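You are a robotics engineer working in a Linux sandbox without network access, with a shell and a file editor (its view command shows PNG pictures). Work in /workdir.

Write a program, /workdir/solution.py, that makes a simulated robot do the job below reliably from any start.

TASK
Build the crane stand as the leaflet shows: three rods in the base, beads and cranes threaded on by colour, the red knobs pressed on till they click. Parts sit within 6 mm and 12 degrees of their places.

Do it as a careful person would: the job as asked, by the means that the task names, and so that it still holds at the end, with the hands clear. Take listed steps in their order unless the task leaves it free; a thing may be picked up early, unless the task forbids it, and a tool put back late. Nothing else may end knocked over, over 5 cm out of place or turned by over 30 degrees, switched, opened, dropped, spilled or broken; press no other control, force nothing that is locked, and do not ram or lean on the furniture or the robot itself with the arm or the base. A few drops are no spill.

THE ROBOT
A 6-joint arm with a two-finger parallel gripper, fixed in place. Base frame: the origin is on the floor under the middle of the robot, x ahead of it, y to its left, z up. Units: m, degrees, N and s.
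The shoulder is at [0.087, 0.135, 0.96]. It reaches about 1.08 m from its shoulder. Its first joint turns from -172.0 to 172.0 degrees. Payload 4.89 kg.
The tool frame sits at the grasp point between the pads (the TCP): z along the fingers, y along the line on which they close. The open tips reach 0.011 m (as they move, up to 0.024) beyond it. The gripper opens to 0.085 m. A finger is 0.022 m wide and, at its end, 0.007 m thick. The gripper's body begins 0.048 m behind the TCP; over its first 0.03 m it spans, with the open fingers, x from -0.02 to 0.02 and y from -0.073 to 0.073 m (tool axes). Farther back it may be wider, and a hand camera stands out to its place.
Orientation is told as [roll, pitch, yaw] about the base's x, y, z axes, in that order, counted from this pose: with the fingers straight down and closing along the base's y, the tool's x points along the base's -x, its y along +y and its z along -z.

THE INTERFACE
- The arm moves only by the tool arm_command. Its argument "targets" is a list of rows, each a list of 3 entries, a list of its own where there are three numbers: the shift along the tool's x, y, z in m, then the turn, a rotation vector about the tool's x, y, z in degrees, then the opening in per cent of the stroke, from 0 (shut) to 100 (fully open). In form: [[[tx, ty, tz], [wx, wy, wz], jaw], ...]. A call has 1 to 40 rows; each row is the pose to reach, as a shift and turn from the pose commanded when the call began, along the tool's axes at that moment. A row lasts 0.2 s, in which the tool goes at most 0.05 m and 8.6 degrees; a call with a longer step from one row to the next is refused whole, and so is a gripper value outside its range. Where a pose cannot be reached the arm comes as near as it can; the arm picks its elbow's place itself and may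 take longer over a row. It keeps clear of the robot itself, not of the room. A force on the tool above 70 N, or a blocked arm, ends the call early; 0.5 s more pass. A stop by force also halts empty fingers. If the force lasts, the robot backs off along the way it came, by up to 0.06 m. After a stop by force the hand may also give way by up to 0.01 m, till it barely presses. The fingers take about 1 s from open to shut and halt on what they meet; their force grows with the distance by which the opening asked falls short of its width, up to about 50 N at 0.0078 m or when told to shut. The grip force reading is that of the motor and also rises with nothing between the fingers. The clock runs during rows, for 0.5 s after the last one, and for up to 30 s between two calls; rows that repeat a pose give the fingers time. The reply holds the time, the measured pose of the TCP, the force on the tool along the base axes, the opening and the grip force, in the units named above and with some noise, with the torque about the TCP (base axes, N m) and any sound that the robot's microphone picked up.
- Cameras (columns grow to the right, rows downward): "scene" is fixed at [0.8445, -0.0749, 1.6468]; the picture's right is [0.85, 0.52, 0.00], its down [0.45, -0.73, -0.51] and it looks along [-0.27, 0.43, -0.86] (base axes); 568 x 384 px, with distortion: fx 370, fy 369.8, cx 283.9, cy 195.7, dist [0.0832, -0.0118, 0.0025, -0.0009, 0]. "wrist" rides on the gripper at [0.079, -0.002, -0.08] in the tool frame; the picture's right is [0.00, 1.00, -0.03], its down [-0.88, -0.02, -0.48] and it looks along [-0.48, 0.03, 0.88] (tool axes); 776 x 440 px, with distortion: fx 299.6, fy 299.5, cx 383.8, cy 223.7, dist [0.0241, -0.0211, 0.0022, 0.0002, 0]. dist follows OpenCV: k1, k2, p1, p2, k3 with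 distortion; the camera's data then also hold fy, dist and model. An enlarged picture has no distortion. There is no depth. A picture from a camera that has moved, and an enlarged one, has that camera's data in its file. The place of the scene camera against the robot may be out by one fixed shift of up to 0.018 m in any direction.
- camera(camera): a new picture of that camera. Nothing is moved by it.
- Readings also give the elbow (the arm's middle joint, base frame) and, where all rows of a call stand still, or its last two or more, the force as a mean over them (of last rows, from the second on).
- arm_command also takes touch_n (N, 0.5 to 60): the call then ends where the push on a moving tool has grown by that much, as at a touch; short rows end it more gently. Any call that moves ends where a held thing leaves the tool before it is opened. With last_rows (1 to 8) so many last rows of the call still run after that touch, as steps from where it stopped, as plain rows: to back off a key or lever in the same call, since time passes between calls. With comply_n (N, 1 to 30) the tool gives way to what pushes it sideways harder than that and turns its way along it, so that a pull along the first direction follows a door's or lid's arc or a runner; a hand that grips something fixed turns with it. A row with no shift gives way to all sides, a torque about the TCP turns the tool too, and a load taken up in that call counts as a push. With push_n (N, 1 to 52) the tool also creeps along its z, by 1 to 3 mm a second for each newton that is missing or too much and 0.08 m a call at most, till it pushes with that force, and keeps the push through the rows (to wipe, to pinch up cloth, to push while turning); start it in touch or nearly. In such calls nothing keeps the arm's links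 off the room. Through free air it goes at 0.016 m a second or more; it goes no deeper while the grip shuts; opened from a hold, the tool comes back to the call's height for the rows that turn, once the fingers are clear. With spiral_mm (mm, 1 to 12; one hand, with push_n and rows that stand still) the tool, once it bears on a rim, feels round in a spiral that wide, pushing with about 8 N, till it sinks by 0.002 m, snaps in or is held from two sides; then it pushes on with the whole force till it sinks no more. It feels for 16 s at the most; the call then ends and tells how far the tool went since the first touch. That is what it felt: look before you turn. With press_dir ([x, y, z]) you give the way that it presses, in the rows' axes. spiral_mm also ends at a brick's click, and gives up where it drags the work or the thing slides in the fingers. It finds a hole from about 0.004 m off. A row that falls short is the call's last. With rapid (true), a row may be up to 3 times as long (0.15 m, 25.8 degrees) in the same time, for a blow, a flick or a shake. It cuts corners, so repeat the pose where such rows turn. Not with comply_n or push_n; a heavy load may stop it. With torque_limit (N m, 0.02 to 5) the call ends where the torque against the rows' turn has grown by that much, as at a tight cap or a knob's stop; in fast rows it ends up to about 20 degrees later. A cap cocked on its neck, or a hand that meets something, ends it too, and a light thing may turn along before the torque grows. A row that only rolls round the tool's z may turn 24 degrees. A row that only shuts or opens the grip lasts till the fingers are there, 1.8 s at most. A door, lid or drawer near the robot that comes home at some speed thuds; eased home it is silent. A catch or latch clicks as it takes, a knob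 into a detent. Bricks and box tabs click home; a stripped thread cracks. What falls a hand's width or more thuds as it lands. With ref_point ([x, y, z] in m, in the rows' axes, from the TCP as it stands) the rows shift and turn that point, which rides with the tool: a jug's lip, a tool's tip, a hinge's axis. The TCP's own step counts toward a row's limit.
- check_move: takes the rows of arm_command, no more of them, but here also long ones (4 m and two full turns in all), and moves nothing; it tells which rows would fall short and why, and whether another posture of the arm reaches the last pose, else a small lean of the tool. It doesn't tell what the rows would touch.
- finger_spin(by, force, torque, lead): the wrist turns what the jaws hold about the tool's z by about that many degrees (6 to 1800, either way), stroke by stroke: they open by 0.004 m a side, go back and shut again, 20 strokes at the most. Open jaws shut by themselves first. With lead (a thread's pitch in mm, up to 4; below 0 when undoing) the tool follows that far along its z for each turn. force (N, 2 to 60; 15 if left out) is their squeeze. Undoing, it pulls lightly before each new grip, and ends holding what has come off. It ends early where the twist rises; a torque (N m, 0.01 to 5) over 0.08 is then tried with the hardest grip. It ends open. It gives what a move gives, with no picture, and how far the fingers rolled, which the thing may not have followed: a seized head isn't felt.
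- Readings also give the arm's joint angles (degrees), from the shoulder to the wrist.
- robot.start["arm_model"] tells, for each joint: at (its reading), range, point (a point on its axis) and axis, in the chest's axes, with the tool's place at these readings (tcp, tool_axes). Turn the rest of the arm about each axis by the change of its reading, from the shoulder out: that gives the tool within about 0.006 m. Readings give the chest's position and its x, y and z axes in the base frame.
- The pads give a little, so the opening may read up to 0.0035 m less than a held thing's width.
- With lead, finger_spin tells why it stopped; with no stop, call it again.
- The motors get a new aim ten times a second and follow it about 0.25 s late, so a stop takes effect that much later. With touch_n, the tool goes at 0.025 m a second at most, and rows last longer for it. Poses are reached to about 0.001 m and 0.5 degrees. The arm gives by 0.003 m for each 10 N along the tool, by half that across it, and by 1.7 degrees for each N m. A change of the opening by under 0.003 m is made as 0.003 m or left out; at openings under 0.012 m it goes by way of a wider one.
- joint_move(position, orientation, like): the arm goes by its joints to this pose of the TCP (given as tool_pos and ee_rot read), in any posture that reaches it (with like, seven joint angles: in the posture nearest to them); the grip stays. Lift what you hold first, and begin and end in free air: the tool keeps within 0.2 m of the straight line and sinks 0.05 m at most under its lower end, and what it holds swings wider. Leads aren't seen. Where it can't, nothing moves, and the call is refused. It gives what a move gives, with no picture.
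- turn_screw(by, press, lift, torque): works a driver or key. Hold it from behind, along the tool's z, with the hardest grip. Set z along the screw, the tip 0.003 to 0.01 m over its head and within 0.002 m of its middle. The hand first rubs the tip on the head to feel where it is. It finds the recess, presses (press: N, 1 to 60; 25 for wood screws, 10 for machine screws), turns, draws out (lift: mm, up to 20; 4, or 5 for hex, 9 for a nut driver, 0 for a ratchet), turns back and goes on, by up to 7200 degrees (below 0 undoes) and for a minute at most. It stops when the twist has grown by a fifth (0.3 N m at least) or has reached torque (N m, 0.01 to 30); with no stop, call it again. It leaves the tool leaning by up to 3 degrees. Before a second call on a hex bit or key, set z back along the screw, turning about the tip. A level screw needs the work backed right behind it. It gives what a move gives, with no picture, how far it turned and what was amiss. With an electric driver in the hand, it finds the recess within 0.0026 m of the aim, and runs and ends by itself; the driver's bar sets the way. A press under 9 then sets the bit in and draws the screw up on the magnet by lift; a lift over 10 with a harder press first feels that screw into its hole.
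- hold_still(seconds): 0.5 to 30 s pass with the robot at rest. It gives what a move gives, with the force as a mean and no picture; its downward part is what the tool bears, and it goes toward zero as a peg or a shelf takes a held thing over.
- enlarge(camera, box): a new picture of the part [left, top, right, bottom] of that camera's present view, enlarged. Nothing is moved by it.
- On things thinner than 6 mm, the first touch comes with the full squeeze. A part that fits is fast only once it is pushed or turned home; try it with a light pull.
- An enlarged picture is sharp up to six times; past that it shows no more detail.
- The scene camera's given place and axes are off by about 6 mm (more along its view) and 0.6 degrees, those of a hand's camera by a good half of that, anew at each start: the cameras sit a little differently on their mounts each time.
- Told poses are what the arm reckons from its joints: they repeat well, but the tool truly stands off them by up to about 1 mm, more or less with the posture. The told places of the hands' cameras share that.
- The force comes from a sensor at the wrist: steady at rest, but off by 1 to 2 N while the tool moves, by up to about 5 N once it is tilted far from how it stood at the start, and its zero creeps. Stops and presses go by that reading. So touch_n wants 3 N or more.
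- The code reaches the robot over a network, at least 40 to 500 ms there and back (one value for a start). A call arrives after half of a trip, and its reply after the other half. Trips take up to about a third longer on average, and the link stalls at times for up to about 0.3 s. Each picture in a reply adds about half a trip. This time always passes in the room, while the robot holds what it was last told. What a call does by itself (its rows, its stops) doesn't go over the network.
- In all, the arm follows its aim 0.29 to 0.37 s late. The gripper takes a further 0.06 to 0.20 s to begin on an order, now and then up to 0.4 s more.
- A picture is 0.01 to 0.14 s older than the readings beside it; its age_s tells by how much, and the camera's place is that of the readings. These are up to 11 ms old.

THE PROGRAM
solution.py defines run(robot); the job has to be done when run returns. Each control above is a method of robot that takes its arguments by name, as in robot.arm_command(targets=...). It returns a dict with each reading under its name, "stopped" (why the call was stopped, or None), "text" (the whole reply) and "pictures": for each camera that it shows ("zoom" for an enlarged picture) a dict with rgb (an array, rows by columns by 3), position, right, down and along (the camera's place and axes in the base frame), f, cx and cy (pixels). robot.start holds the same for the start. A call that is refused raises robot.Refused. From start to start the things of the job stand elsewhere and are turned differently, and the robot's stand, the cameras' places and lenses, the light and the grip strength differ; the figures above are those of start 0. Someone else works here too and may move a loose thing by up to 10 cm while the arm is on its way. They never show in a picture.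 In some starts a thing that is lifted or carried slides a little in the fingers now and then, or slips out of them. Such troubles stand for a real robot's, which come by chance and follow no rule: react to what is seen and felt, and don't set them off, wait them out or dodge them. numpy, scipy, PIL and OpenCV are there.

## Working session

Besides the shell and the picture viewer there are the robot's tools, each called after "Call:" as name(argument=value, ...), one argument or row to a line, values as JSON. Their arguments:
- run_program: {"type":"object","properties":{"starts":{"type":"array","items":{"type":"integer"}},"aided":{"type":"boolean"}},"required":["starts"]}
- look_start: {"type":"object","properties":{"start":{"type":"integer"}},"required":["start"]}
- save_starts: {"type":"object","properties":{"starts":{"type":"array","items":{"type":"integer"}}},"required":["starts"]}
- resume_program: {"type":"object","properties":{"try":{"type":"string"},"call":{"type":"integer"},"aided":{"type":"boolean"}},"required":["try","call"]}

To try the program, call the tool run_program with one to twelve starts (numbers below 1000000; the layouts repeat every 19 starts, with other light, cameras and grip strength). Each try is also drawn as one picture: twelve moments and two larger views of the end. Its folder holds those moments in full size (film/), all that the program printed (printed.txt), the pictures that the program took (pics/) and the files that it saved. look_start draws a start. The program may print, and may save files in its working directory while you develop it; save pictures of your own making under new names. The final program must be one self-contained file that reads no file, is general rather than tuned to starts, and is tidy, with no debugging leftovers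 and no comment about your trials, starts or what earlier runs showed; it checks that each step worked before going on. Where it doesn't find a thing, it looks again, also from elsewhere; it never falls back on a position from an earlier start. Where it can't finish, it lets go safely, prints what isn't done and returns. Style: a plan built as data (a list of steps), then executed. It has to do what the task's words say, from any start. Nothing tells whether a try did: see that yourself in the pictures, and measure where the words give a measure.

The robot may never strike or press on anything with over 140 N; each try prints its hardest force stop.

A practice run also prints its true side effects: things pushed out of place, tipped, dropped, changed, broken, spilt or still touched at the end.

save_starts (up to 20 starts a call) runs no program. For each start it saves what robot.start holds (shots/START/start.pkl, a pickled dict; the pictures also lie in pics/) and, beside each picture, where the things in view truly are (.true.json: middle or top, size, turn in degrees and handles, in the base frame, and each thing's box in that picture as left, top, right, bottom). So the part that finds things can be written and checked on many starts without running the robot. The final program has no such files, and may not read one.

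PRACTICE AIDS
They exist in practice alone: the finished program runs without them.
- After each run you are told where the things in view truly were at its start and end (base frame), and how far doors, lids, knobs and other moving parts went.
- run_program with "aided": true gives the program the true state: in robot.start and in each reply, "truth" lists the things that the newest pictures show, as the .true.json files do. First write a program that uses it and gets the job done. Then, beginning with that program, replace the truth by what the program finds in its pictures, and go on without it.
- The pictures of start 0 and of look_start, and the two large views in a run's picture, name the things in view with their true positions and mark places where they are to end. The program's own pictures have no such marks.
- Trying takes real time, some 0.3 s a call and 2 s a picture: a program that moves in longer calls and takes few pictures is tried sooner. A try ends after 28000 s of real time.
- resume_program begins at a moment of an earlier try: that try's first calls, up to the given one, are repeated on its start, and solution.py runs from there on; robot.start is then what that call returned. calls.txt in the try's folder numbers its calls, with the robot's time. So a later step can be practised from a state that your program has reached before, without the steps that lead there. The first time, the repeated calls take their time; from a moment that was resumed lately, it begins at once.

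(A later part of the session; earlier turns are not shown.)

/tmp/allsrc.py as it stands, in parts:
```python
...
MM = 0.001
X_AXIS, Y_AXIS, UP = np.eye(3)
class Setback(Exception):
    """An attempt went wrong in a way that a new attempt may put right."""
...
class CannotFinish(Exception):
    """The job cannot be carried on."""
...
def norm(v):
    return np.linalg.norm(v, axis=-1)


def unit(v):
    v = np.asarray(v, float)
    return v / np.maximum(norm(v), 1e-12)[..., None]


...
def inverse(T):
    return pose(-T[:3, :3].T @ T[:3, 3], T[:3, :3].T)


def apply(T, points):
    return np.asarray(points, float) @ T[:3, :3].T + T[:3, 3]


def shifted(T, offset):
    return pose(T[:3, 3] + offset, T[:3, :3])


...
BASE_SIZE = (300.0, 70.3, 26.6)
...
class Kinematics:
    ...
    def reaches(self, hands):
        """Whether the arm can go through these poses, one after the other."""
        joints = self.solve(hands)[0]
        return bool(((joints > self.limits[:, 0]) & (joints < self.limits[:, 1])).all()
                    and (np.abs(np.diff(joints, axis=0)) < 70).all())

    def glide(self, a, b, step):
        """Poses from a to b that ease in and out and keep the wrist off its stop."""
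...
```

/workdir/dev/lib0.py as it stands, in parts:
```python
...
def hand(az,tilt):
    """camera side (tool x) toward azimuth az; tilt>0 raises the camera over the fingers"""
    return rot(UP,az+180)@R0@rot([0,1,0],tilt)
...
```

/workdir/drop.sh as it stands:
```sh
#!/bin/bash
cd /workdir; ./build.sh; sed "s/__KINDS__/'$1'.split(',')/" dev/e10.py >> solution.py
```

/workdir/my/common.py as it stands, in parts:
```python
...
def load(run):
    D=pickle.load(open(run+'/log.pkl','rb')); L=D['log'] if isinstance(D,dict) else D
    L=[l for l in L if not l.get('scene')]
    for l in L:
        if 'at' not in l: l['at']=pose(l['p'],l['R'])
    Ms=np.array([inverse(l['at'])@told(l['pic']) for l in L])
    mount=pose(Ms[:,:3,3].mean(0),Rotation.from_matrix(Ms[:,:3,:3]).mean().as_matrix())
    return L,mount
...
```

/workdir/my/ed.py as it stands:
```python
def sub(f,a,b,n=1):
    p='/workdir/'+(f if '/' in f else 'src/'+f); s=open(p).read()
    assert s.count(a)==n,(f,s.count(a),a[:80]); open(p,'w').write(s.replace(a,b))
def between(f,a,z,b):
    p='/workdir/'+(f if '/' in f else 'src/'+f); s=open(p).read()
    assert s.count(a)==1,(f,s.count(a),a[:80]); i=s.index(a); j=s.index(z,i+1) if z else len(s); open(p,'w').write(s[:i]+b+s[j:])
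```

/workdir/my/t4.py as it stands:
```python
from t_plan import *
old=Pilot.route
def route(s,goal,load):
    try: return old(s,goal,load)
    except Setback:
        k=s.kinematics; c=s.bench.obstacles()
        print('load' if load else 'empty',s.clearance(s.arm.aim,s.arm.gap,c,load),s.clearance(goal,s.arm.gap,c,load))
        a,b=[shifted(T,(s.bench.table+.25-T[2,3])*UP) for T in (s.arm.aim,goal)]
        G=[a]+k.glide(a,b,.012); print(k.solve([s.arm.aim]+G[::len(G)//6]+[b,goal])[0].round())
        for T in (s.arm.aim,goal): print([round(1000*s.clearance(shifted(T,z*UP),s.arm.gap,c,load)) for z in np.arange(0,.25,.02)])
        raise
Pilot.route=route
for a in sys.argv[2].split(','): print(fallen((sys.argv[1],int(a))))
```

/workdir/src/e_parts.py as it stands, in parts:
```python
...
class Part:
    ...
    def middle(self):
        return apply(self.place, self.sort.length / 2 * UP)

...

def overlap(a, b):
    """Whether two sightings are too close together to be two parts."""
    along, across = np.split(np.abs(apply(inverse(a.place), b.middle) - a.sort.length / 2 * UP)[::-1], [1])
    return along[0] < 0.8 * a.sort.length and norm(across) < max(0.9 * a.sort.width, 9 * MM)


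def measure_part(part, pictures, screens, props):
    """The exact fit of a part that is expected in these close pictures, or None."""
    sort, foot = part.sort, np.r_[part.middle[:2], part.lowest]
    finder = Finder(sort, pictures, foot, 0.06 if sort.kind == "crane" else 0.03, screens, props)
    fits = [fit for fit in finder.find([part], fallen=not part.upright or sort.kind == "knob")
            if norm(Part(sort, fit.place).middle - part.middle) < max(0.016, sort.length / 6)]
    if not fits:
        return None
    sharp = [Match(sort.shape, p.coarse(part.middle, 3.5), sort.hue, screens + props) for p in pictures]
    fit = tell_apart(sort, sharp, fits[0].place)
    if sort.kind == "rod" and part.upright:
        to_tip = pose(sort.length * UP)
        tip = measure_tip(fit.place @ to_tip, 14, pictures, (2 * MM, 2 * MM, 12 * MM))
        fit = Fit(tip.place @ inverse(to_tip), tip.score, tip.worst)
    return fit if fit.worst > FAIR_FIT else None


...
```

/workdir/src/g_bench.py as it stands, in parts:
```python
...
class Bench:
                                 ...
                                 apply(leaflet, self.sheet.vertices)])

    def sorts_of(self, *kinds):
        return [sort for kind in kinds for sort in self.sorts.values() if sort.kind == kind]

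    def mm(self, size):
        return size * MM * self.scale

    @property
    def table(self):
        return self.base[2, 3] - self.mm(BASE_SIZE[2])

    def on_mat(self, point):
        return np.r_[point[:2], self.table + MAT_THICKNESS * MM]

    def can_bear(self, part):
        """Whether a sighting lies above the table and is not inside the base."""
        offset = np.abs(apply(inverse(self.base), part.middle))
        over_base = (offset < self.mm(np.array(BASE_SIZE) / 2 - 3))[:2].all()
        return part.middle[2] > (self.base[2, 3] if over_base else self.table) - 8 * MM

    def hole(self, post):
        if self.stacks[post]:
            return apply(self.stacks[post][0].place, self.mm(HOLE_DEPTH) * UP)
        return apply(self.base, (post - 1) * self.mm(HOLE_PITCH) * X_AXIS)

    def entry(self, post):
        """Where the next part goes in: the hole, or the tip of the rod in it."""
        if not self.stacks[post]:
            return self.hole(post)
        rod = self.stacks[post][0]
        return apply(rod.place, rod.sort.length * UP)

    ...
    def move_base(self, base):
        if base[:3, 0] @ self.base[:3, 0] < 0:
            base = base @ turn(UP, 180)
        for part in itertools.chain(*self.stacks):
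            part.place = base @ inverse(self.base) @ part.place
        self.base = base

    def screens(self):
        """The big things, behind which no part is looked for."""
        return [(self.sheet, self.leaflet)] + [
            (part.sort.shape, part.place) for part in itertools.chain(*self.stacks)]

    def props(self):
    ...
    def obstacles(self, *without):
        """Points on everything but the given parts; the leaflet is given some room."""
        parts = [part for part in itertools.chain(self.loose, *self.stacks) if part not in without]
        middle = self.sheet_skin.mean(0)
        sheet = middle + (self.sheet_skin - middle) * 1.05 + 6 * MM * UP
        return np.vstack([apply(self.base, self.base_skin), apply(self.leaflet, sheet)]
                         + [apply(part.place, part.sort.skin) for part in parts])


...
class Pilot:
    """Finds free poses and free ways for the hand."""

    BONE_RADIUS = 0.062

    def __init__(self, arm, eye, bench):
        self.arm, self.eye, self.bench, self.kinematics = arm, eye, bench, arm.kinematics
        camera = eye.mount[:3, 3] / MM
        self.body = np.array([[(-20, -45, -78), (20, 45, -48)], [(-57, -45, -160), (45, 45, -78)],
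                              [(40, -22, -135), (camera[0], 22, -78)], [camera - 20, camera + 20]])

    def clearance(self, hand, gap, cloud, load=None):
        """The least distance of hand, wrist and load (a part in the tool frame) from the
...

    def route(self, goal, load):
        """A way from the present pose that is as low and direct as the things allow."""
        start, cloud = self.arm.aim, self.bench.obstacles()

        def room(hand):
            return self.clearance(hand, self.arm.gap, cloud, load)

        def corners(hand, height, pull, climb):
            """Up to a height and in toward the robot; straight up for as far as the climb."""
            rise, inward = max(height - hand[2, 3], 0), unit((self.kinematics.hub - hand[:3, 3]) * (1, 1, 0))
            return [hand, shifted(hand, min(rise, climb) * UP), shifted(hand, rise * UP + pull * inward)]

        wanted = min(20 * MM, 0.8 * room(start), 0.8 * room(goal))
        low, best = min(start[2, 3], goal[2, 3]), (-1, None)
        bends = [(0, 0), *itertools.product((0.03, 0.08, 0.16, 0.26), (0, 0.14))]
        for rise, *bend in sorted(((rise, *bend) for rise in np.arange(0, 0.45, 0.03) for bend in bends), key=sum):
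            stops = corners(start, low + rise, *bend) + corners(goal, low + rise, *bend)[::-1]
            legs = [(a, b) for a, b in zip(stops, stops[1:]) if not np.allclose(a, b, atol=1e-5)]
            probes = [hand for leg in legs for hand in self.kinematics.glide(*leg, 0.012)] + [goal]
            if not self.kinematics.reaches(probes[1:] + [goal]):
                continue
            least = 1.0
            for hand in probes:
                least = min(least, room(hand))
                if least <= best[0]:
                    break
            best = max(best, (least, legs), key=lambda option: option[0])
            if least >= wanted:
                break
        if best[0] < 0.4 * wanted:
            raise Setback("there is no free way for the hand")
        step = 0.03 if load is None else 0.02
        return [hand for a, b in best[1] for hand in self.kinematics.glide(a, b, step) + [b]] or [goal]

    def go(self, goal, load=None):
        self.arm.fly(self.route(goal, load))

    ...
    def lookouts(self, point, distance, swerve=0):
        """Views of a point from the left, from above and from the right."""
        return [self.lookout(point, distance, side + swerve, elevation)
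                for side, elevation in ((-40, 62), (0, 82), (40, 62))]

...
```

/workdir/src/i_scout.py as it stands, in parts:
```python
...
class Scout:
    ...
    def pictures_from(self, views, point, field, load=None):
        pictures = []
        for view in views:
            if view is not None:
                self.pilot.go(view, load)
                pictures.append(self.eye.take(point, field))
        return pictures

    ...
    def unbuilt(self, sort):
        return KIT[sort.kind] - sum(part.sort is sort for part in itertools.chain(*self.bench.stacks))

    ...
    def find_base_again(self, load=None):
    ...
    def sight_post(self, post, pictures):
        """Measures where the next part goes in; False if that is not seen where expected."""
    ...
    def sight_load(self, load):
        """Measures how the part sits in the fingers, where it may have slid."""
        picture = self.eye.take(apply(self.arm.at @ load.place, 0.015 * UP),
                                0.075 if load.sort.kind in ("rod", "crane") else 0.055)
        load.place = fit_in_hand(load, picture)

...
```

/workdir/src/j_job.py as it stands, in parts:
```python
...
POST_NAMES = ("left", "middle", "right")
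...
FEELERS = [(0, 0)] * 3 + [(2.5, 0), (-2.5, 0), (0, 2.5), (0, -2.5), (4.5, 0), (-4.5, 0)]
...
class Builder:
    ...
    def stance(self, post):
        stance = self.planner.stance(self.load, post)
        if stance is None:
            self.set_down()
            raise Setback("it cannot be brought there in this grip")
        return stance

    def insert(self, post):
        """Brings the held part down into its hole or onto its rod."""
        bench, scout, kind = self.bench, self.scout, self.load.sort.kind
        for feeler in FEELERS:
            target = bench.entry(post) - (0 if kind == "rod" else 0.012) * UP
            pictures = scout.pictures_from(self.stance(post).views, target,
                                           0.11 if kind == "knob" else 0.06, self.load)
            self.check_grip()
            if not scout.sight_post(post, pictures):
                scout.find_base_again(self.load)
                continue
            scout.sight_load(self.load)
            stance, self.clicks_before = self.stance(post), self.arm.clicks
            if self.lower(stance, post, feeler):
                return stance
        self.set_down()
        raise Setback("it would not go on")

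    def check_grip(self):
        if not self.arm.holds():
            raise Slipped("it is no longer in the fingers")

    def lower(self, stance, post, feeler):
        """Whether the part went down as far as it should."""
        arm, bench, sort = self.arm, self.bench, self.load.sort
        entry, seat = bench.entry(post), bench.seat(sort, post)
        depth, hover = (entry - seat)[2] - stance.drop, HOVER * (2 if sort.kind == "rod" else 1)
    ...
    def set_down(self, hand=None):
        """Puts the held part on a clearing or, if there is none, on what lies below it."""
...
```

Call:
run_program(
  starts=[13,14],
  aided=true,
)

```text
start 13: the program ran to its end; ended at 1842 s after 1031 calls; force stops 0; side effects: crane bead02 was dropped, not set down; picture: runs/021_start13/film.png
truly, at the start (base frame, m): slate crane base middle [0.569, 0.34, 0.757], turned 23.0 degrees; brass rod middle [0.789, 0.161, 0.821], turned 117.0 degrees; white paper bead middle [0.701, 0.02, 0.763], turned 89.0 degrees; small red crane middle [0.436, 0.642, 0.774], turned 39.0 degrees; white paper bead middle [0.755, 0.157, 0.763], turned -130.0 degrees; small green crane middle [0.284, 0.52, 0.774], turned 39.0 degrees; brass rod middle [0.821, 0.156, 0.821], turned 79.0 degrees; white paper bead middle [0.769, -0.109, 0.763], turned 78.0 degrees; small yellow crane middle [0.432, 0.492, 0.774], turned 39.0 degrees; white paper bead middle [0.753, -0.046, 0.763], turned -77.0 degrees; small orange crane middle [0.356, 0.431, 0.774], turned 39.0 degrees; brass rod middle [0.872, 0.093, 0.821], turned 10.0 degrees; white paper bead middle [0.795, -0.068, 0.763], turned -166.0 degrees; small purple crane middle [0.507, 0.553, 0.774], turned 39.0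 degrees; white paper bead middle [0.842, -0.037, 0.763], turned 176.0 degrees; small blue crane middle [0.36, 0.581, 0.774], turned 39.0 degrees
truly, at the end (base frame, m): slate crane base middle [0.569, 0.34, 0.757], turned 23.0 degrees; brass rod middle [0.466, 0.295, 0.821], turned 132.0 degrees; white paper bead middle [0.559, 0.14, 0.756], turned 126.0 degrees; small red crane middle [0.436, 0.642, 0.774], turned 39.0 degrees; white paper bead middle [0.607, 0.179, 0.756], turned -42.0 degrees; small green crane middle [0.284, 0.52, 0.774], turned 39.0 degrees; brass rod middle [0.672, 0.385, 0.821], turned 94.0 degrees; white paper bead middle [0.671, 0.228, 0.756], turned 108.0 degrees; small yellow crane middle [0.432, 0.492, 0.774], turned 39.0 degrees; white paper bead middle [0.466, 0.295, 0.782], turned -64.0 degrees; small orange crane middle [0.356, 0.431, 0.774], turned 39.0 degrees; brass rod middle [0.695, 0.39, 0.772], turned 21.0 degrees; white paper bead middle [0.607, 0.294, 0.756], turned -169.0 degrees; small purple crane middle [0.507, 0.553, 0.774], turned 39.0 degrees; white paper bead middle [0.601, 0.263, 0.751], turned 52.0 degrees; small blue crane middle [0.36, 0.581, 0.774], turned 39.0 degrees
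Stopped: gave up on: put the bead (middle). Not done: put the bead (middle); put the bead (right); put the red

start 14: the program ran to its end; ended at 1794 s after 941 calls; force stops 0; side effects: none; picture: runs/021_start14/film.png
truly, at the start (base frame, m): slate crane base middle [0.659, 0.363, 0.761], turned 107.0 degrees; brass rod middle [0.883, 0.309, 0.825], turned -178.0 degrees; white paper bead middle [0.789, 0.09, 0.768], turned -9.0 degrees; small red crane middle [0.529, 0.812, 0.771], turned 43.0 degrees; white paper bead middle [0.828, 0.241, 0.768], turned 118.0 degrees; small green crane middle [0.317, 0.574, 0.779], turned 46.0 degrees; brass rod middle [0.933, 0.283, 0.825], turned 15.0 degrees; white paper bead middle [0.863, 0.159, 0.768], turned 12.0 degrees; small yellow crane middle [0.466, 0.565, 0.779], turned 46.0 degrees; white paper bead middle [0.879, 0.201, 0.768], turned -150.0 degrees; small orange crane middle [0.399, 0.495, 0.779], turned 46.0 degrees; brass rod middle [0.98, 0.233, 0.825], turned 78.0 degrees; white paper bead middle [0.806, 0.204, 0.768], turned -137.0 degrees; small blue crane middle [0.384, 0.644, 0.779], turned 46.0 degrees; white paper bead middle [0.966, 0.162, 0.768], turned -77.0 degrees; small purple crane middle [0.614, 0.744, 0.771], turned 152.0 degrees
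truly, at the end (base frame, m): slate crane base middle [0.659, 0.363, 0.761], turned 107.0 degrees; brass rod middle [0.627, 0.47, 0.825], turned -162.0 degrees; white paper bead middle [0.499, 0.349, 0.76], turned -12.0 degrees; small red crane middle [0.529, 0.812, 0.771], turned 43.0 degrees; white paper bead middle [0.627, 0.469, 0.787], turned 132.0 degrees; small green crane middle [0.317, 0.574, 0.779], turned 46.0 degrees; brass rod middle [0.692, 0.255, 0.825], turned 15.0 degrees; white paper bead middle [0.499, 0.35, 0.785], turned -55.0 degrees; small yellow crane middle [0.466, 0.565, 0.779], turned 46.0 degrees; white paper bead middle [0.849, 0.439, 0.76], turned -147.0 degrees; small orange crane middle [0.399, 0.495, 0.779], turned 46.0 degrees; brass rod middle [0.751, 0.21, 0.755], turned 109.0 degrees; white paper bead middle [0.806, 0.204, 0.768], turned -137.0 degrees; small blue crane middle [0.384, 0.644, 0.779], turned 46.0 degrees; white paper bead middle [0.966, 0.162, 0.768], turned -77.0 degrees; small purple crane middle [0.614, 0.744, 0.771], turned 152.0 degrees
Stopped: gave up on: put the bead (middle). Not done: put the bead (middle); put the bead (right); put the red
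```

```bash
cd /workdir/runs; for s in 13 14; do echo == $s; grep -A22 -m1 DROP 021_start$s/trace.txt | cut -c1-150 | grep -v "^\S* \S*     shape"; done
```

```text
== 13
[77 33s] DROP rod [127.23 -37.13 158.25]
[84 40s] register [0.7  0.36 0.75] rod1 bea6 kno3 rin3 peg6 red1 ora1 yel1 gre1 blu1 pur1
[84 40s] register [0.7  0.36 0.75] rod1 bea6 kno3 rin3 peg6 red1 ora1 yel1 gre1 blu1 pur1
[84 40s] >> put the rod (right): dropped on purpose
[89 51s]   measure rod score 0.85/0.85 at [568.12 339.13 751.09] lean 0.4 yaw -0.0 moved [-0.8   0.36  0.97]
[89 60s]   take cost 37 tilt -10 skew 0 open 8.6  in [-11.  -3.  79.] q [ 22.  22. 108. 139.  91.   6.]
[93 60s]   taken gap 3.60 width 3.59
[98 60s]   load kept rod 0.63 [ 0.12 -0.3   0.07] [-0.15 -0.06 -0.  ]
[100 60s]   lower True (0, 0) drop 0.0 vs seat [ 0.01 -0.04  0.73] F [0.4 0.1 4. ] q [ 22.  34.  88. 132.  91.   7.]
[104 60s] STEP put the bead (left)
[109 63s]   measure bead score 0.89/0.88 at [752.39 -45.84 750.81] lean 0.0 yaw 0.0 moved [ 0.33  0.83 -1.66]
[109 63s]   take cost 0 tilt -0 skew 0 open 25.0  in [ 0.  0. 34.] q [-15.  42.  89. 131.  90.   0.]
[113 63s]   taken gap 14.00 width 14.96
[118 64s]   load kept bead 0.74 [ 0.24 -0.    0.19] [-0.01  0.01  0.  ]
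[120 64s]   lower True (0, 0) drop 50.1 vs seat [ 0.3  -0.05 50.86] F [0.8 0.  0.3] q [ 21.  15. 121. 136.  90.   6.]
[124 64s]   inplace bead True 0.73/0.73 [ 0.17 -0.3   0.  ] [0. 0. 0.]
[124 64s] STEP put the bead (middle)
[129 66s]   measure bead score 0.90/0.90 at [794.51 -68.2  751.52] lean 0.0 yaw 0.0 moved [ 0.3   0.78 -0.88]
[129 66s]   take cost 0 tilt -0 skew 0 open 25.0  in [ 0.  0. 34.] q [-16.  47.  79. 126.  90.  -1.]
== 14
[77 30s] DROP rod [155.14  48.9  158.35]
[84 41s] register [0.75 0.23 0.75] rod1 bea6? kno3 rin3 peg6 red1 ora1 yel1 gre1 blu1 pur1
[84 50s] register [0.75 0.23 0.75] rod1 bea6* kno3 rin3 peg6 red1 ora1 yel1 gre1 blu1 pur1
[84 51s] >> put the rod (right): dropped on purpose
[89 61s]   measure rod score 0.74/0.71 at [660.26 361.68 756.34] lean 0.3 yaw 0.0 moved [0.11 0.91 1.85]
[89 70s]   take cost 38 tilt 10 skew 0 open 8.6  in [12.  3. 79.] q [ 20.  39.  72. 102.  89.   5.]
[93 70s]   taken gap 3.60 width 3.57
[98 70s]   load kept rod 0.64 [-0.32  0.04 -0.1 ] [0.02 0.16 0.  ]
[100 70s]     ! stopped in row 19: the force on the tool changed by as much as was ask None [-0.5  0.9  1.5] [695.7 255.1 887.2]
[100 70s]   lower True (0, 0) drop 0.0 vs seat [0.14 0.05 1.76] F [-0.5  0.9  1.5] q [ 11.  37.  76. 103.  91.  -4.]
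[104 70s] STEP put the bead (left)
[111 79s]   measure bead score 0.90/0.86 at [825.15 273.91 763.52] lean 91.5 yaw 159.8 moved [ 0.42  0.43 -0.76]
[111 83s]   take cost 33 tilt -32 skew 0 open 24.9  in [ 0.  0. 28.] q [ -0.  55.  67. 118.  58. -98.]
[115 83s]   taken gap 14.00 width 14.87
[121 83s]   load kept bead 0.54 [-0.29 -0.04  0.12] [ 0.03 -0.08  0.  ]
[123 84s]   lower True (0, 0) drop 6.0 vs seat [-0.41  0.47  6.46] F [-0.3  2.3  2.8] q [16. 71. 33. 53. 54. 25.]
[127 84s]   inplace bead False 0.00/0.00 [0. 0. 0.] [0. 0. 0.]
[131 84s]   inplace bead True 0.76/0.74 [-0.68 -0.87  0.38] [0. 0. 0.]
[131 84s] STEP put the bead (middle)
```

```bash
cd /workdir/my && python - <<'E'
from ed import *
between('g_bench.py','    def can_bear(','    def hole(self','''    def may_be_loose(self, part):
        """Whether a sighting lies above the table, outside the base, and is no part of the stand."""
        offset = np.abs(apply(inverse(self.base), part.middle))
        over_base = (offset < self.mm(np.array(BASE_SIZE) / 2 - 3))[:2].all()
        return (part.middle[2] > (self.base[2, 3] if over_base else self.table) - 8 * MM
                and not any(built.sort is part.sort and overlap(built, part) for built in self.built))

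''')
sub('g_bench.py','''    def on_mat(self''','''    @property
    def built(self):
        return [part for stack in self.stacks for part in stack]

    def on_mat(self''')
sub('g_bench.py',"for part in itertools.chain(*self.stacks):","for part in self.built:")
sub('g_bench.py','''[
            (part.sort.shape, part.place) for part in itertools.chain(*self.stacks)]''',"[(part.sort.shape, part.place) for part in self.built]")
sub('g_bench.py',"itertools.chain(self.loose, *self.stacks)","self.loose + self.built")
sub('i_scout.py',"itertools.chain(*self.bench.stacks)","self.bench.built",2)
sub('i_scout.py',"can_bear","may_be_loose")
between('e_parts.py','def overlap(a, b)','def measure_part','''def overlap(a, b):
    """Whether two sightings are too close together to be two parts; rods may cross."""
    offset = (b.middle - a.middle) @ a.place[:3, :3]
    crossed = a.sort.kind == "rod" and abs(a.place[:3, 2] @ b.place[:3, 2]) < 0.9
    return (abs(offset[2]) < 0.8 * a.sort.length and not crossed
            and norm(offset[:2]) < max(0.9 * a.sort.width, 9 * MM))


''')
between('g_bench.py','    def route(self','    def go(self','''    def route(self, goal, load):
        """A way from the present pose that is as low and direct as the things allow."""
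        start, cloud, best = self.arm.aim, self.bench.obstacles(), (ROUTE_LIMIT, None)
        ends = [(end[:3, 3], self.clearance(end, self.arm.gap, cloud, load)) for end in (start, goal)]

        def tightness(hand):
            wanted = min(20 * MM, *(0.8 * room + 0.1 * norm(hand[:3, 3] - end) for end, room in ends))
            return max(wanted / max(self.clearance(hand, self.arm.gap, cloud, load), 0.02 * MM) - 1, 0)

        def corners(hand, height, pull, climb):
            """Up to a height and in toward the robot; straight up for as far as the climb."""
            rise, inward = max(height - hand[2, 3], 0), unit((self.kinematics.hub - hand[:3, 3]) * (1, 1, 0))
            return [hand, shifted(hand, min(rise, climb) * UP), shifted(hand, rise * UP + pull * inward)]

        low = min(start[2, 3], goal[2, 3])
        bends = [(0, 0), *itertools.product((0.03, 0.08, 0.16, 0.26), (0, 0.14))]
        for way in sorted(((low + rise, *bend) for rise in np.arange(0, 0.45, 0.03) for bend in bends), key=sum):
            stops = corners(start, *way) + corners(goal, *way)[::-1]
            legs = [(a, b) for a, b in zip(stops, stops[1:]) if not np.allclose(a, b, atol=1e-5)]
            probes = [hand for leg in legs for hand in self.kinematics.glide(*leg, 0.012)] + [goal]
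            if not self.kinematics.reaches(probes[1:] + [goal]):
                continue
            for cost in itertools.accumulate(map(tightness, probes)):
                if cost > 0.9 * best[0]:
                    break
            else:
                best = cost, legs
            if best[0] < 0.1:
                break
        if best[1] is None:
            raise Setback("there is no free way for the hand")
        step = 0.03 if load is None else 0.02
        return [hand for a, b in best[1] for hand in self.kinematics.glide(a, b, step) + [b]] or [goal]

''')
sub('g_bench.py',"(ROUTE_LIMIT, None)","(self.TIGHTEST, None)")
sub('g_bench.py',"    BONE_RADIUS = 0.062\n","    BONE_RADIUS, TIGHTEST = 0.062, 100\n")
between('j_job.py','    def insert(self','    def check_grip','''    def insert(self, post):
        """Brings the held part down into its hole or onto its rod."""
        for feeler in FEELERS:
            self.find_post(post)
            self.scout.sight_load(self.load)
            stance, self.clicks_before = self.stance(post), self.arm.clicks
            if self.lower(stance, post, feeler):
                return stance
        self.set_down()
        raise Setback("it would not go on")

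    def find_post(self, post):
        """Measures where the held part goes in: from close by, else from farther off."""
        scout, kind = self.scout, self.load.sort.kind
        for swerve in (None, None, 0, 25, -25):
            target = self.bench.entry(post) - (0 if kind == "rod" else 0.012) * UP
            views = (self.stance(post).views if swerve is None
                     else self.pilot.lookouts(target, 0.25 + self.load.sort.length, swerve))
            pictures = scout.pictures_from(views, target, 0.11 if kind == "knob" else 0.06, self.load)
            self.check_grip()
            if len(pictures) > 1 and scout.sight_post(post, pictures):
                return
            scout.find_base_again(self.load)
        raise CannotFinish(f"the {POST_NAMES[post]} {'hole' if kind == 'rod' else 'rod'} is not to be seen")

''')
E
export OMP_NUM_THREADS=1 OPENBLAS_NUM_THREADS=1; python t4.py knob 12,44,56; cd ..; ./drop.sh rod,bead1,knob;  python my/replay.py 021_start13 84 2>&1 | tail -3; tail -3 /tmp/rp/trace.txt | cut -c1-150; cp /tmp/rp/ov_084_reg.jpg /tmp/a.jpg;  python my/replay.py 021_start14 84 2>&1 | tail -3; tail -3 /tmp/rp/trace.txt | cut -c1-150; python -c "
import cv2,numpy as np
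cv2.imwrite('/workdir/my/m.png',cv2.resize(np.vstack([cv2.imread('/tmp/a.jpg'),cv2.imread('/tmp/rp/ov_084_reg.jpg')]),None,fx=.7,fy=.7,interpolation=3))"
```

```text
('lying', 3.085909729, '12 step16 at [  5.  50. -18.] lean 180 yaw 145 r 0.72')
('lying', 2.641881110000001, '44 step17 at [102.  59. -19.] lean 89 yaw 144 r 0.84')
('lying', 3.3583467789999997, '56 step16 at [-41.  91. -17.] lean 180 yaw 127 r 0.87')
2325 solution.py
[84 34s] register [0.7  0.36 0.75] rod0 bea6 kno3 rin3 peg6 red1 ora1 yel1 gre1 blu1 pur1
[84 39s] register [0.7  0.36 0.75] rod1* bea6 kno3 rin3 peg6 red1 ora1 yel1 gre1 blu1 pur1
[84 39s] >> put the rod (right): dropped on purpose
[84 34s] register [0.75 0.23 0.75] rod0 bea6? kno3 rin3 peg6 red1 ora1 yel1 gre1 blu1 pur1
[84 47s] register [0.75 0.23 0.75] rod1* bea6* kno3 rin3 peg6 red1 ora1 yel1 gre1 blu1 pur1
[84 47s] >> put the rod (right): dropped on purpose
```

View /workdir/my/m.png

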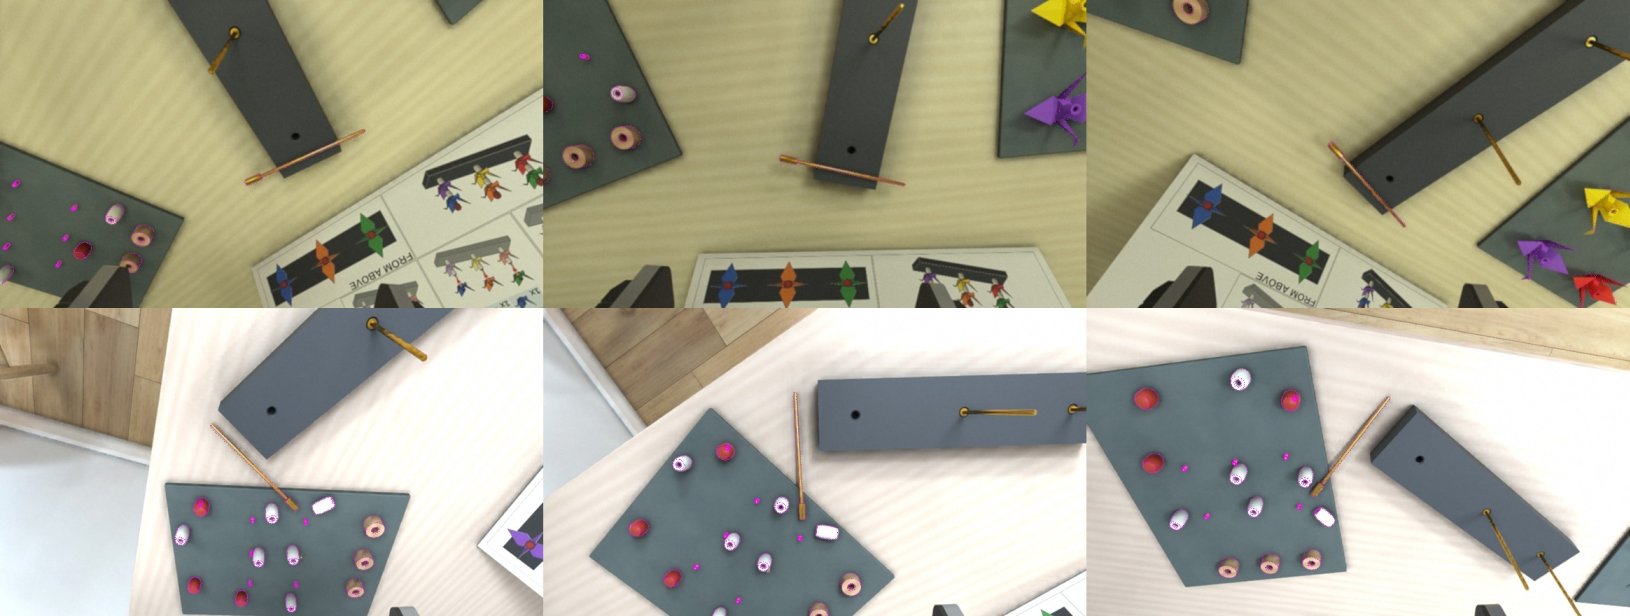

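```bash
cd /workdir && cat drop.sh build.sh && cat dev/e10.py && wc -l src/*.py && ./drop.sh rod,bead1,knob && ls runs | tail -5
```

```text
#!/bin/bash
cd /workdir; ./build.sh; sed "s/__KINDS__/'$1'.split(',')/" dev/e10.py >> solution.py
#!/bin/bash
# build.sh [final]
cd /workdir
cat src/*.py > solution.py
[ "$1" = final ] || cat dev/trace.py >> solution.py
python -m pyflakes solution.py 2>/dev/null | grep -v "redefinition of unused '_'"; python -c "import ast;ast.parse(open('/workdir/solution.py').read())"; wc -l solution.py

# dev: open the gripper on purpose while carrying, at chosen steps
_DROP={'steps':None,'armed':False}
_KINDS=__KINDS__
_old_do=Builder.do; _old_go=Pilot.go
def _do(s,step):
    if _DROP['steps'] is None:
        _DROP['rng']=rng=np.random.default_rng(int(s.bench.base[0,3]*1e6)); _DROP['n']=-1
        groups={'rod':[0,1,2],'bead1':[3,4,5],'crane1':[6,7,8],'bead2':[9,10,11],'crane2':[12,13,14],'knob':[15,16,17]}
        _DROP['steps']={int(rng.choice(groups[k])) for k in _KINDS}
    if step.action=='put':
        _DROP['n']+=1; _DROP['armed']=_DROP['n'] in _DROP['steps']
    return _old_do(s,step)
def _go(s,goal,load=None):
    if load is None or not _DROP['armed']: return _old_go(s,goal,load)
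    _DROP['armed']=False; arm=s.arm; P=s.route(goal,load); k=int(len(P)*_DROP['rng'].uniform(.45,1))
    if k>30: arm.follow(P[:k-30]); P=P[k-30:]; k=30
    P=(P+[P[-1]]*3)[:k+3]; wide=load.sort.width+0.006
    rows=[[t[:3,3].tolist(),turn_vector(t[:3,:3]).tolist(),float(100*(arm.opening if i<k else wide)/0.085)] for i,t in enumerate(inverse(arm.aim)@P)]
    arm.note(arm.robot.arm_command(targets=rows)); arm.aim=arm.at; arm.opening=wide
    _say('DROP',load.sort.name,apply(inverse(s.bench.base),arm.at[:3,3])*1000)
    raise Slipped('dropped on purpose')
Builder.do=_do; Pilot.go=_go
   121 src/a_geom.py
   167 src/b_shapes.py
   269 src/c_vision.py
   150 src/d_survey.py
   295 src/e_parts.py
   193 src/f_arm.py
   205 src/g_bench.py
   276 src/h_plan.py
   246 src/i_scout.py
   298 src/j_job.py
  2220 total
2325 solution.py
020_start1007
020_start13
020_start14
021_start13
021_start14
```

```bash
cd /workdir && cat src/j_job.py
```

```text
# ---------------------------------------------------------------- the job

TOUCH_N, LEAST_PRESS_N, MOST_PRESS_N = 5.0, 12.0, 62.0
STRAIGHT_ENOUGH = 5.0
ATTEMPTS = 10
POST_NAMES = ("left", "middle", "right")
# Where a part is tried, one look after the other (mm, along and across the pads).
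FEELERS = [(0, 0)] * 3 + [(2.5, 0), (-2.5, 0), (0, 2.5), (0, -2.5), (4.5, 0), (-4.5, 0)]


@dataclass(frozen=True)
class Step:
    action: str
    part: str
    post: int = None

    def __str__(self):
        where = "" if self.post is None else f" ({POST_NAMES[self.post]})"
        return f"{self.action} the {self.part}{where}"


def make_plan(colours):
    """The leaflet's steps: rods, beads, lower cranes, beads, upper cranes, knobs."""
    def layer(parts):
        return [Step("put", part, post) for post, part in enumerate(parts)]

    cranes, straighten = [f"{colour} crane" for colour in colours], Step("straighten", "cranes")
    knobs = [Step(action, "knob", post) for post in range(3) for action in ("put", "press")]
    return [*layer(["rod"] * 3), *layer(["bead"] * 3), *layer(cranes[:3]), *layer(["bead"] * 3),
            straighten, *layer(cranes[3:]), *knobs, straighten]


class Builder:
    """Carries out the steps of the plan."""

    def __init__(self, pilot):
        self.pilot, self.bench, self.arm = pilot, pilot.bench, pilot.arm
        self.scout, self.planner = Scout(pilot), Planner(pilot)
        self.load = None
        self.attempt = self.clicks_before = 0
        self.doubts = []

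    def do(self, step):
        action = {"put": self.put, "press": self.press, "straighten": self.straighten}[step.action]
        for self.attempt in range(ATTEMPTS):
            try:
                return action(step)
            except Setback as setback:
                print(f"{step}: {setback}")
        raise CannotFinish(f"gave up on: {step}")

    def put(self, step):
        sort, post = self.bench.sorts[step.part], step.post
        try:
            if self.load is None:
                grasp = self.approach(sort, post)
                self.take(grasp)
                if grasp.aside is not None:
                    self.set_down(grasp.aside)
                    raise Setback("it had to be set down for a better grip")
            views = self.insert(post).views[:1]
            self.let_go(self.bench.entry(post)[2])
        except Slipped:
            self.load, views = None, []
            if norm((self.arm.at[:3, 3] - self.bench.entry(post))[:2]) > 0.04:
                self.scout.search_for([sort], self.arm.at[:3, 3], 4)
                raise
        self.confirm(sort, post, views)

    def choose(self, sort, post):
        """The grasp of the handiest part of this sort; one that has fallen comes first."""
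        scout = self.scout

        def grasps_of(sure):
            return [grasp for part in scout.known(sort)
                    if part.sure == sure and (grasp := self.planner.grasp(part, post))]

        grasps = grasps_of(sure=True)
        if not grasps:
            scout.search_for([sort], self.arm.at[:3, 3], 18)
            grasps = grasps_of(sure=True) or grasps_of(sure=False)
        if not scout.known(sort):
            raise CannotFinish(f"no {sort.name} is to be seen")
        if not grasps:
            scout.search(scout.known(sort)[0].middle)
            raise Setback("the hand cannot get at it")
        return min(grasps, key=lambda grasp: (grasp.part.upright or self.attempt > 3, grasp.cost))

    def approach(self, sort, post):
        """Goes to a part, measures it from close by and settles on a grasp."""
        grasp = self.choose(sort, post)
        bench, pilot, part = self.bench, self.pilot, grasp.part
        for _ in range(2):
            self.arm.set_gap(grasp.opening)
            views = part.upright and pilot.viewpoints(grasp.entry, grasp.opening, focus(part))
            if views:
                pictures = self.scout.pictures_from(views, focus(part), CLOSE_FIELD[sort.kind])
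            else:
                size = max(0.125, 1.4 * sort.length)
                pictures = self.scout.pictures_from(pilot.lookouts(part.middle, size + 0.1), part.middle, size)
            fit = measure_part(part, pictures, bench.screens(), bench.props()) if len(pictures) > 1 else None
            if fit is None and part.sure and self.scout.was_lost(part):
                break
            if fit is None:
                self.lose_sight_of(part)
            part.place, planned = fit.place, grasp.entry
            grasp = self.planner.grasp(part, post)
            if grasp is None:
                raise Setback("the hand cannot get at it")
            if not part.upright or norm(turn_vector(planned[:3, :3].T @ grasp.entry[:3, :3])) < 35:
                break
        return grasp

    def lose_sight_of(self, part):
        self.bench.loose.remove(part)
        self.scout.lost.append(part)
        self.scout.search_for([part.sort], part.middle, 3)
        raise Setback("it is not where it was seen")

    def take(self, grasp):
        arm, part, sort, grip = self.arm, grasp.part, grasp.part.sort, grasp.grip
        self.planner.tried.append(grip.hand)
        arm.set_gap(grasp.opening)
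        self.pilot.go(grasp.entry)
        nearly = shifted(grip.hand, 4 * MM * unit((grasp.entry - grip.hand)[:3, 3]))
        if arm.follow(straight(arm.aim, nearly, 4 * MM) + straight(nearly, grip.hand, 1.4 * MM),
                      touch_n=TOUCH_N):
            if norm((arm.at - grip.hand)[:3, 3]) > max(grip.slack, 2.5 * MM):
                arm.fly(straight(arm.aim, grasp.entry, 0.01))
                raise Setback("the fingers met something")
            arm.fly([shifted(arm.aim, 0.5 * MM * UP)])
        squeeze = self.bench.mm(GRIPS[sort.kind][2])
        if not any(arm.close_on(size - squeeze) for size in [sort.length] * bool(grip.skew) + [sort.width]):
            arm.set_gap(grasp.opening)
            arm.fly(straight(arm.aim, grasp.entry, 0.01))
            self.lose_sight_of(part)
        self.planner.tried.pop()
        self.bench.loose.remove(part)
        self.load = Part(sort, grip.held(arm.at))
        freed = shifted(arm.aim, (18 if part.upright else 4) * MM * UP)
        lifted = shifted(grasp.entry, LIFT * UP)
        arm.fly(straight(arm.aim, freed, 5 * MM) + straight(freed, grasp.entry, 0.01)
                + straight(grasp.entry, lifted, 0.01))

    def stance(self, post):
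        stance = self.planner.stance(self.load, post)
        if stance is None:
            self.set_down()
            raise Setback("it cannot be brought there in this grip")
        return stance

    def insert(self, post):
        """Brings the held part down into its hole or onto its rod."""
        for feeler in FEELERS:
            self.find_post(post)
            self.scout.sight_load(self.load)
            stance, self.clicks_before = self.stance(post), self.arm.clicks
            if self.lower(stance, post, feeler):
                return stance
        self.set_down()
        raise Setback("it would not go on")

    def find_post(self, post):
        """Measures where the held part goes in: from close by, else from farther off."""
        scout, kind = self.scout, self.load.sort.kind
        for swerve in (None, None, 0, 25, -25):
            target = self.bench.entry(post) - (0 if kind == "rod" else 0.012) * UP
            views = (self.stance(post).views if swerve is None
                     else self.pilot.lookouts(target, 0.25 + self.load.sort.length, swerve))
            pictures = scout.pictures_from(views, target, 0.11 if kind == "knob" else 0.06, self.load)
            self.check_grip()
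            if len(pictures) > 1 and scout.sight_post(post, pictures):
                return
            scout.find_base_again(self.load)
        raise CannotFinish(f"the {POST_NAMES[post]} {'hole' if kind == 'rod' else 'rod'} is not to be seen")

    def check_grip(self):
        if not self.arm.holds():
            raise Slipped("it is no longer in the fingers")

    def lower(self, stance, post, feeler):
        """Whether the part went down as far as it should."""
        arm, bench, sort = self.arm, self.bench, self.load.sort
        entry, seat = bench.entry(post), bench.seat(sort, post)
        depth, hover = (entry - seat)[2] - stance.drop, HOVER * (2 if sort.kind == "rod" else 1)
        last = depth + (1.5 if sort.kind in ("rod", "knob") else -0.5) * MM
        across = stance.hand[:3, 1]
        aside = np.dot(feeler, [np.cross(across, UP), across]) * MM

        def hand_at(sunk):
            return shifted(stance.hand, entry + aside + sunk * (unit(seat - entry) if sunk > 0 else -UP))

        self.pilot.go(hand_at(-hover), self.load)
        marks = [-hover, -4 * MM, 4 * MM, max(last - 4 * MM, 5 * MM), last]
        arm.follow([hand for a, b, step in zip(marks, marks[1:], (4, 1.5, 5, 1.5))
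                    for hand in straight(hand_at(a), hand_at(b), step * MM)], touch_n=TOUCH_N)
        self.check_grip()
        sunk = entry[2] - (arm.at @ self.load.place)[2, 3]
        if sunk > min(depth - 3.5 * MM, 12 * MM):
            return True
        if sort.kind == "rod" and abs(sunk) > 1.5 * MM:
            self.scout.note_touch(self.load, sunk)
        arm.fly(straight(arm.aim, hand_at(min(sunk, 0) - hover), 6 * MM))
        return False

    def let_go(self, height):
        """Opens the fingers and lifts them to above the part and above a height."""
        arm, load = self.arm, self.load
        height = max(height, apply(arm.at @ load.place, load.sort.skin)[:, 2].max())
        self.load = None
        arm.set_gap(max(load.sort.width, arm.gap) + 8 * MM)
        rise = height + HOVER + 6 * MM - apply(arm.aim, finger_reach(load.sort.width) * UP)[2]
        arm.fly(arm.kinematics.glide(arm.aim, shifted(arm.aim, rise * UP), 0.012))

    def set_down(self, hand=None):
        """Puts the held part on a clearing or, if there is none, on what lies below it."""
        arm, load = self.arm, self.load
        hand = self.planner.setdown(load, arm.aim) if hand is None else hand
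        if hand is not None:
            self.pilot.go(shifted(hand, 0.025 * UP), load)
        fall = Part(load.sort, arm.aim @ load.place).lowest - self.bench.table + 4 * MM
        arm.follow(straight(arm.aim, shifted(arm.aim, -fall * UP), 2 * MM), touch_n=TOUCH_N)
        self.bench.loose.append(Part(load.sort, arm.at @ load.place))
        self.let_go(self.bench.table)

    def confirm(self, sort, post, views):
        """Checks that the part sits in its place: from close by, else from the front."""
        bench, scout = self.bench, self.scout
        part = Part(sort, pose(bench.seat(sort, post), bench.base[:3, :3]))
        if (scout.sees_in_place(part, scout.pictures_from(views, focus(part), CLOSE_FIELD[sort.kind]))
                or any(scout.sees_in_place(part, scout.view_posts([post], sides, elevation)[0])
                       for sides, elevation in (((-20, 20), 45), ((40, -40), 30)))):
            bench.stacks[post].append(part)
            return
        scout.search_for([sort], part.middle, 3)
        raise Setback("it is not seen in its place")

    def press(self, step):
        """Pushes the knob down with the shut fingertips until it has clicked."""
        arm, hand = self.arm, self.planner.press(self.bench.stacks[step.post][-1])
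        if hand is None:
            raise CannotFinish("the hand cannot get at the knob")
        arm.set_gap(0)
        self.pilot.go(shifted(hand, HOVER * UP))
        arm.follow(straight(arm.aim, shifted(hand, 3 * MM * UP), 4 * MM))
        unloaded, push = arm.force[2], 0.0
        while (push < (LEAST_PRESS_N if arm.clicks > self.clicks_before else MOST_PRESS_N)
               and (hand - arm.at)[2, 3] < 9 * MM):
            goal = shifted(arm.aim, (hand - arm.at)[:3, 3] * (0.8, 0.8, 0) - 2.5 * MM * UP)
            if arm.follow(straight(arm.aim, goal, 1.3 * MM) + [goal] * 2):
                break
            push = abs(arm.force[2] - unloaded)
        arm.follow(straight(arm.aim, hand, 3 * MM))
        arm.fly(straight(arm.aim, shifted(hand, 0.03 * UP), 8 * MM))
        if arm.clicks > self.clicks_before:
            return
        if push < LEAST_PRESS_N:
            self.scout.find_base_again()
        if push < MOST_PRESS_N or self.attempt == 0:
            raise Setback("no click was heard")
        self.doubts.append(f"no click was heard from the {POST_NAMES[step.post]} knob")

    def straighten(self, step):
        """Pushes round every crane that has turned on its rod, until all are seen straight."""
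        for _ in range(8):
            turns = self.scout.sight_cranes(elevation=(40, 50, 30)[self.attempt % 3])
            crane = max(turns, key=lambda crane: abs(turns[crane]))
            if abs(turns[crane]) < STRAIGHT_ENOUGH:
                return
            poses = self.planner.stroke(crane, turns[crane])
            if poses is None:
                raise Setback(f"the hand cannot get at the {crane.sort.name}")
            self.arm.set_gap(0)
            self.pilot.go(poses[0])
            if self.arm.follow(poses, touch_n=TOUCH_N):
                self.arm.back_off()
        raise Setback(f"the {step.part} are still askew")


def run(robot):
    arm = Arm(robot)
    eye = Eye(robot, arm)
    builder, to_do = None, ["everything"]
    try:
        bench, overview = survey(arm, eye, robot.start["pictures"]["scene"])
        builder = Builder(Pilot(arm, eye, bench))
        to_do = make_plan(builder.scout.read_colours())
        builder.scout.take_stock(overview)
        while to_do:
            builder.do(to_do[0])
            to_do.pop(0)
        print(", but ".join(["The crane stand is built"] + builder.doubts) + ".")
    except (CannotFinish, Setback, robot.Refused) as trouble:
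        print(f"Stopped: {trouble}. Not done: {'; '.join(map(str, to_do))}.")
        with suppress(Setback, robot.Refused):
            if builder and builder.load:
                builder.set_down()
            arm.back_off()
```

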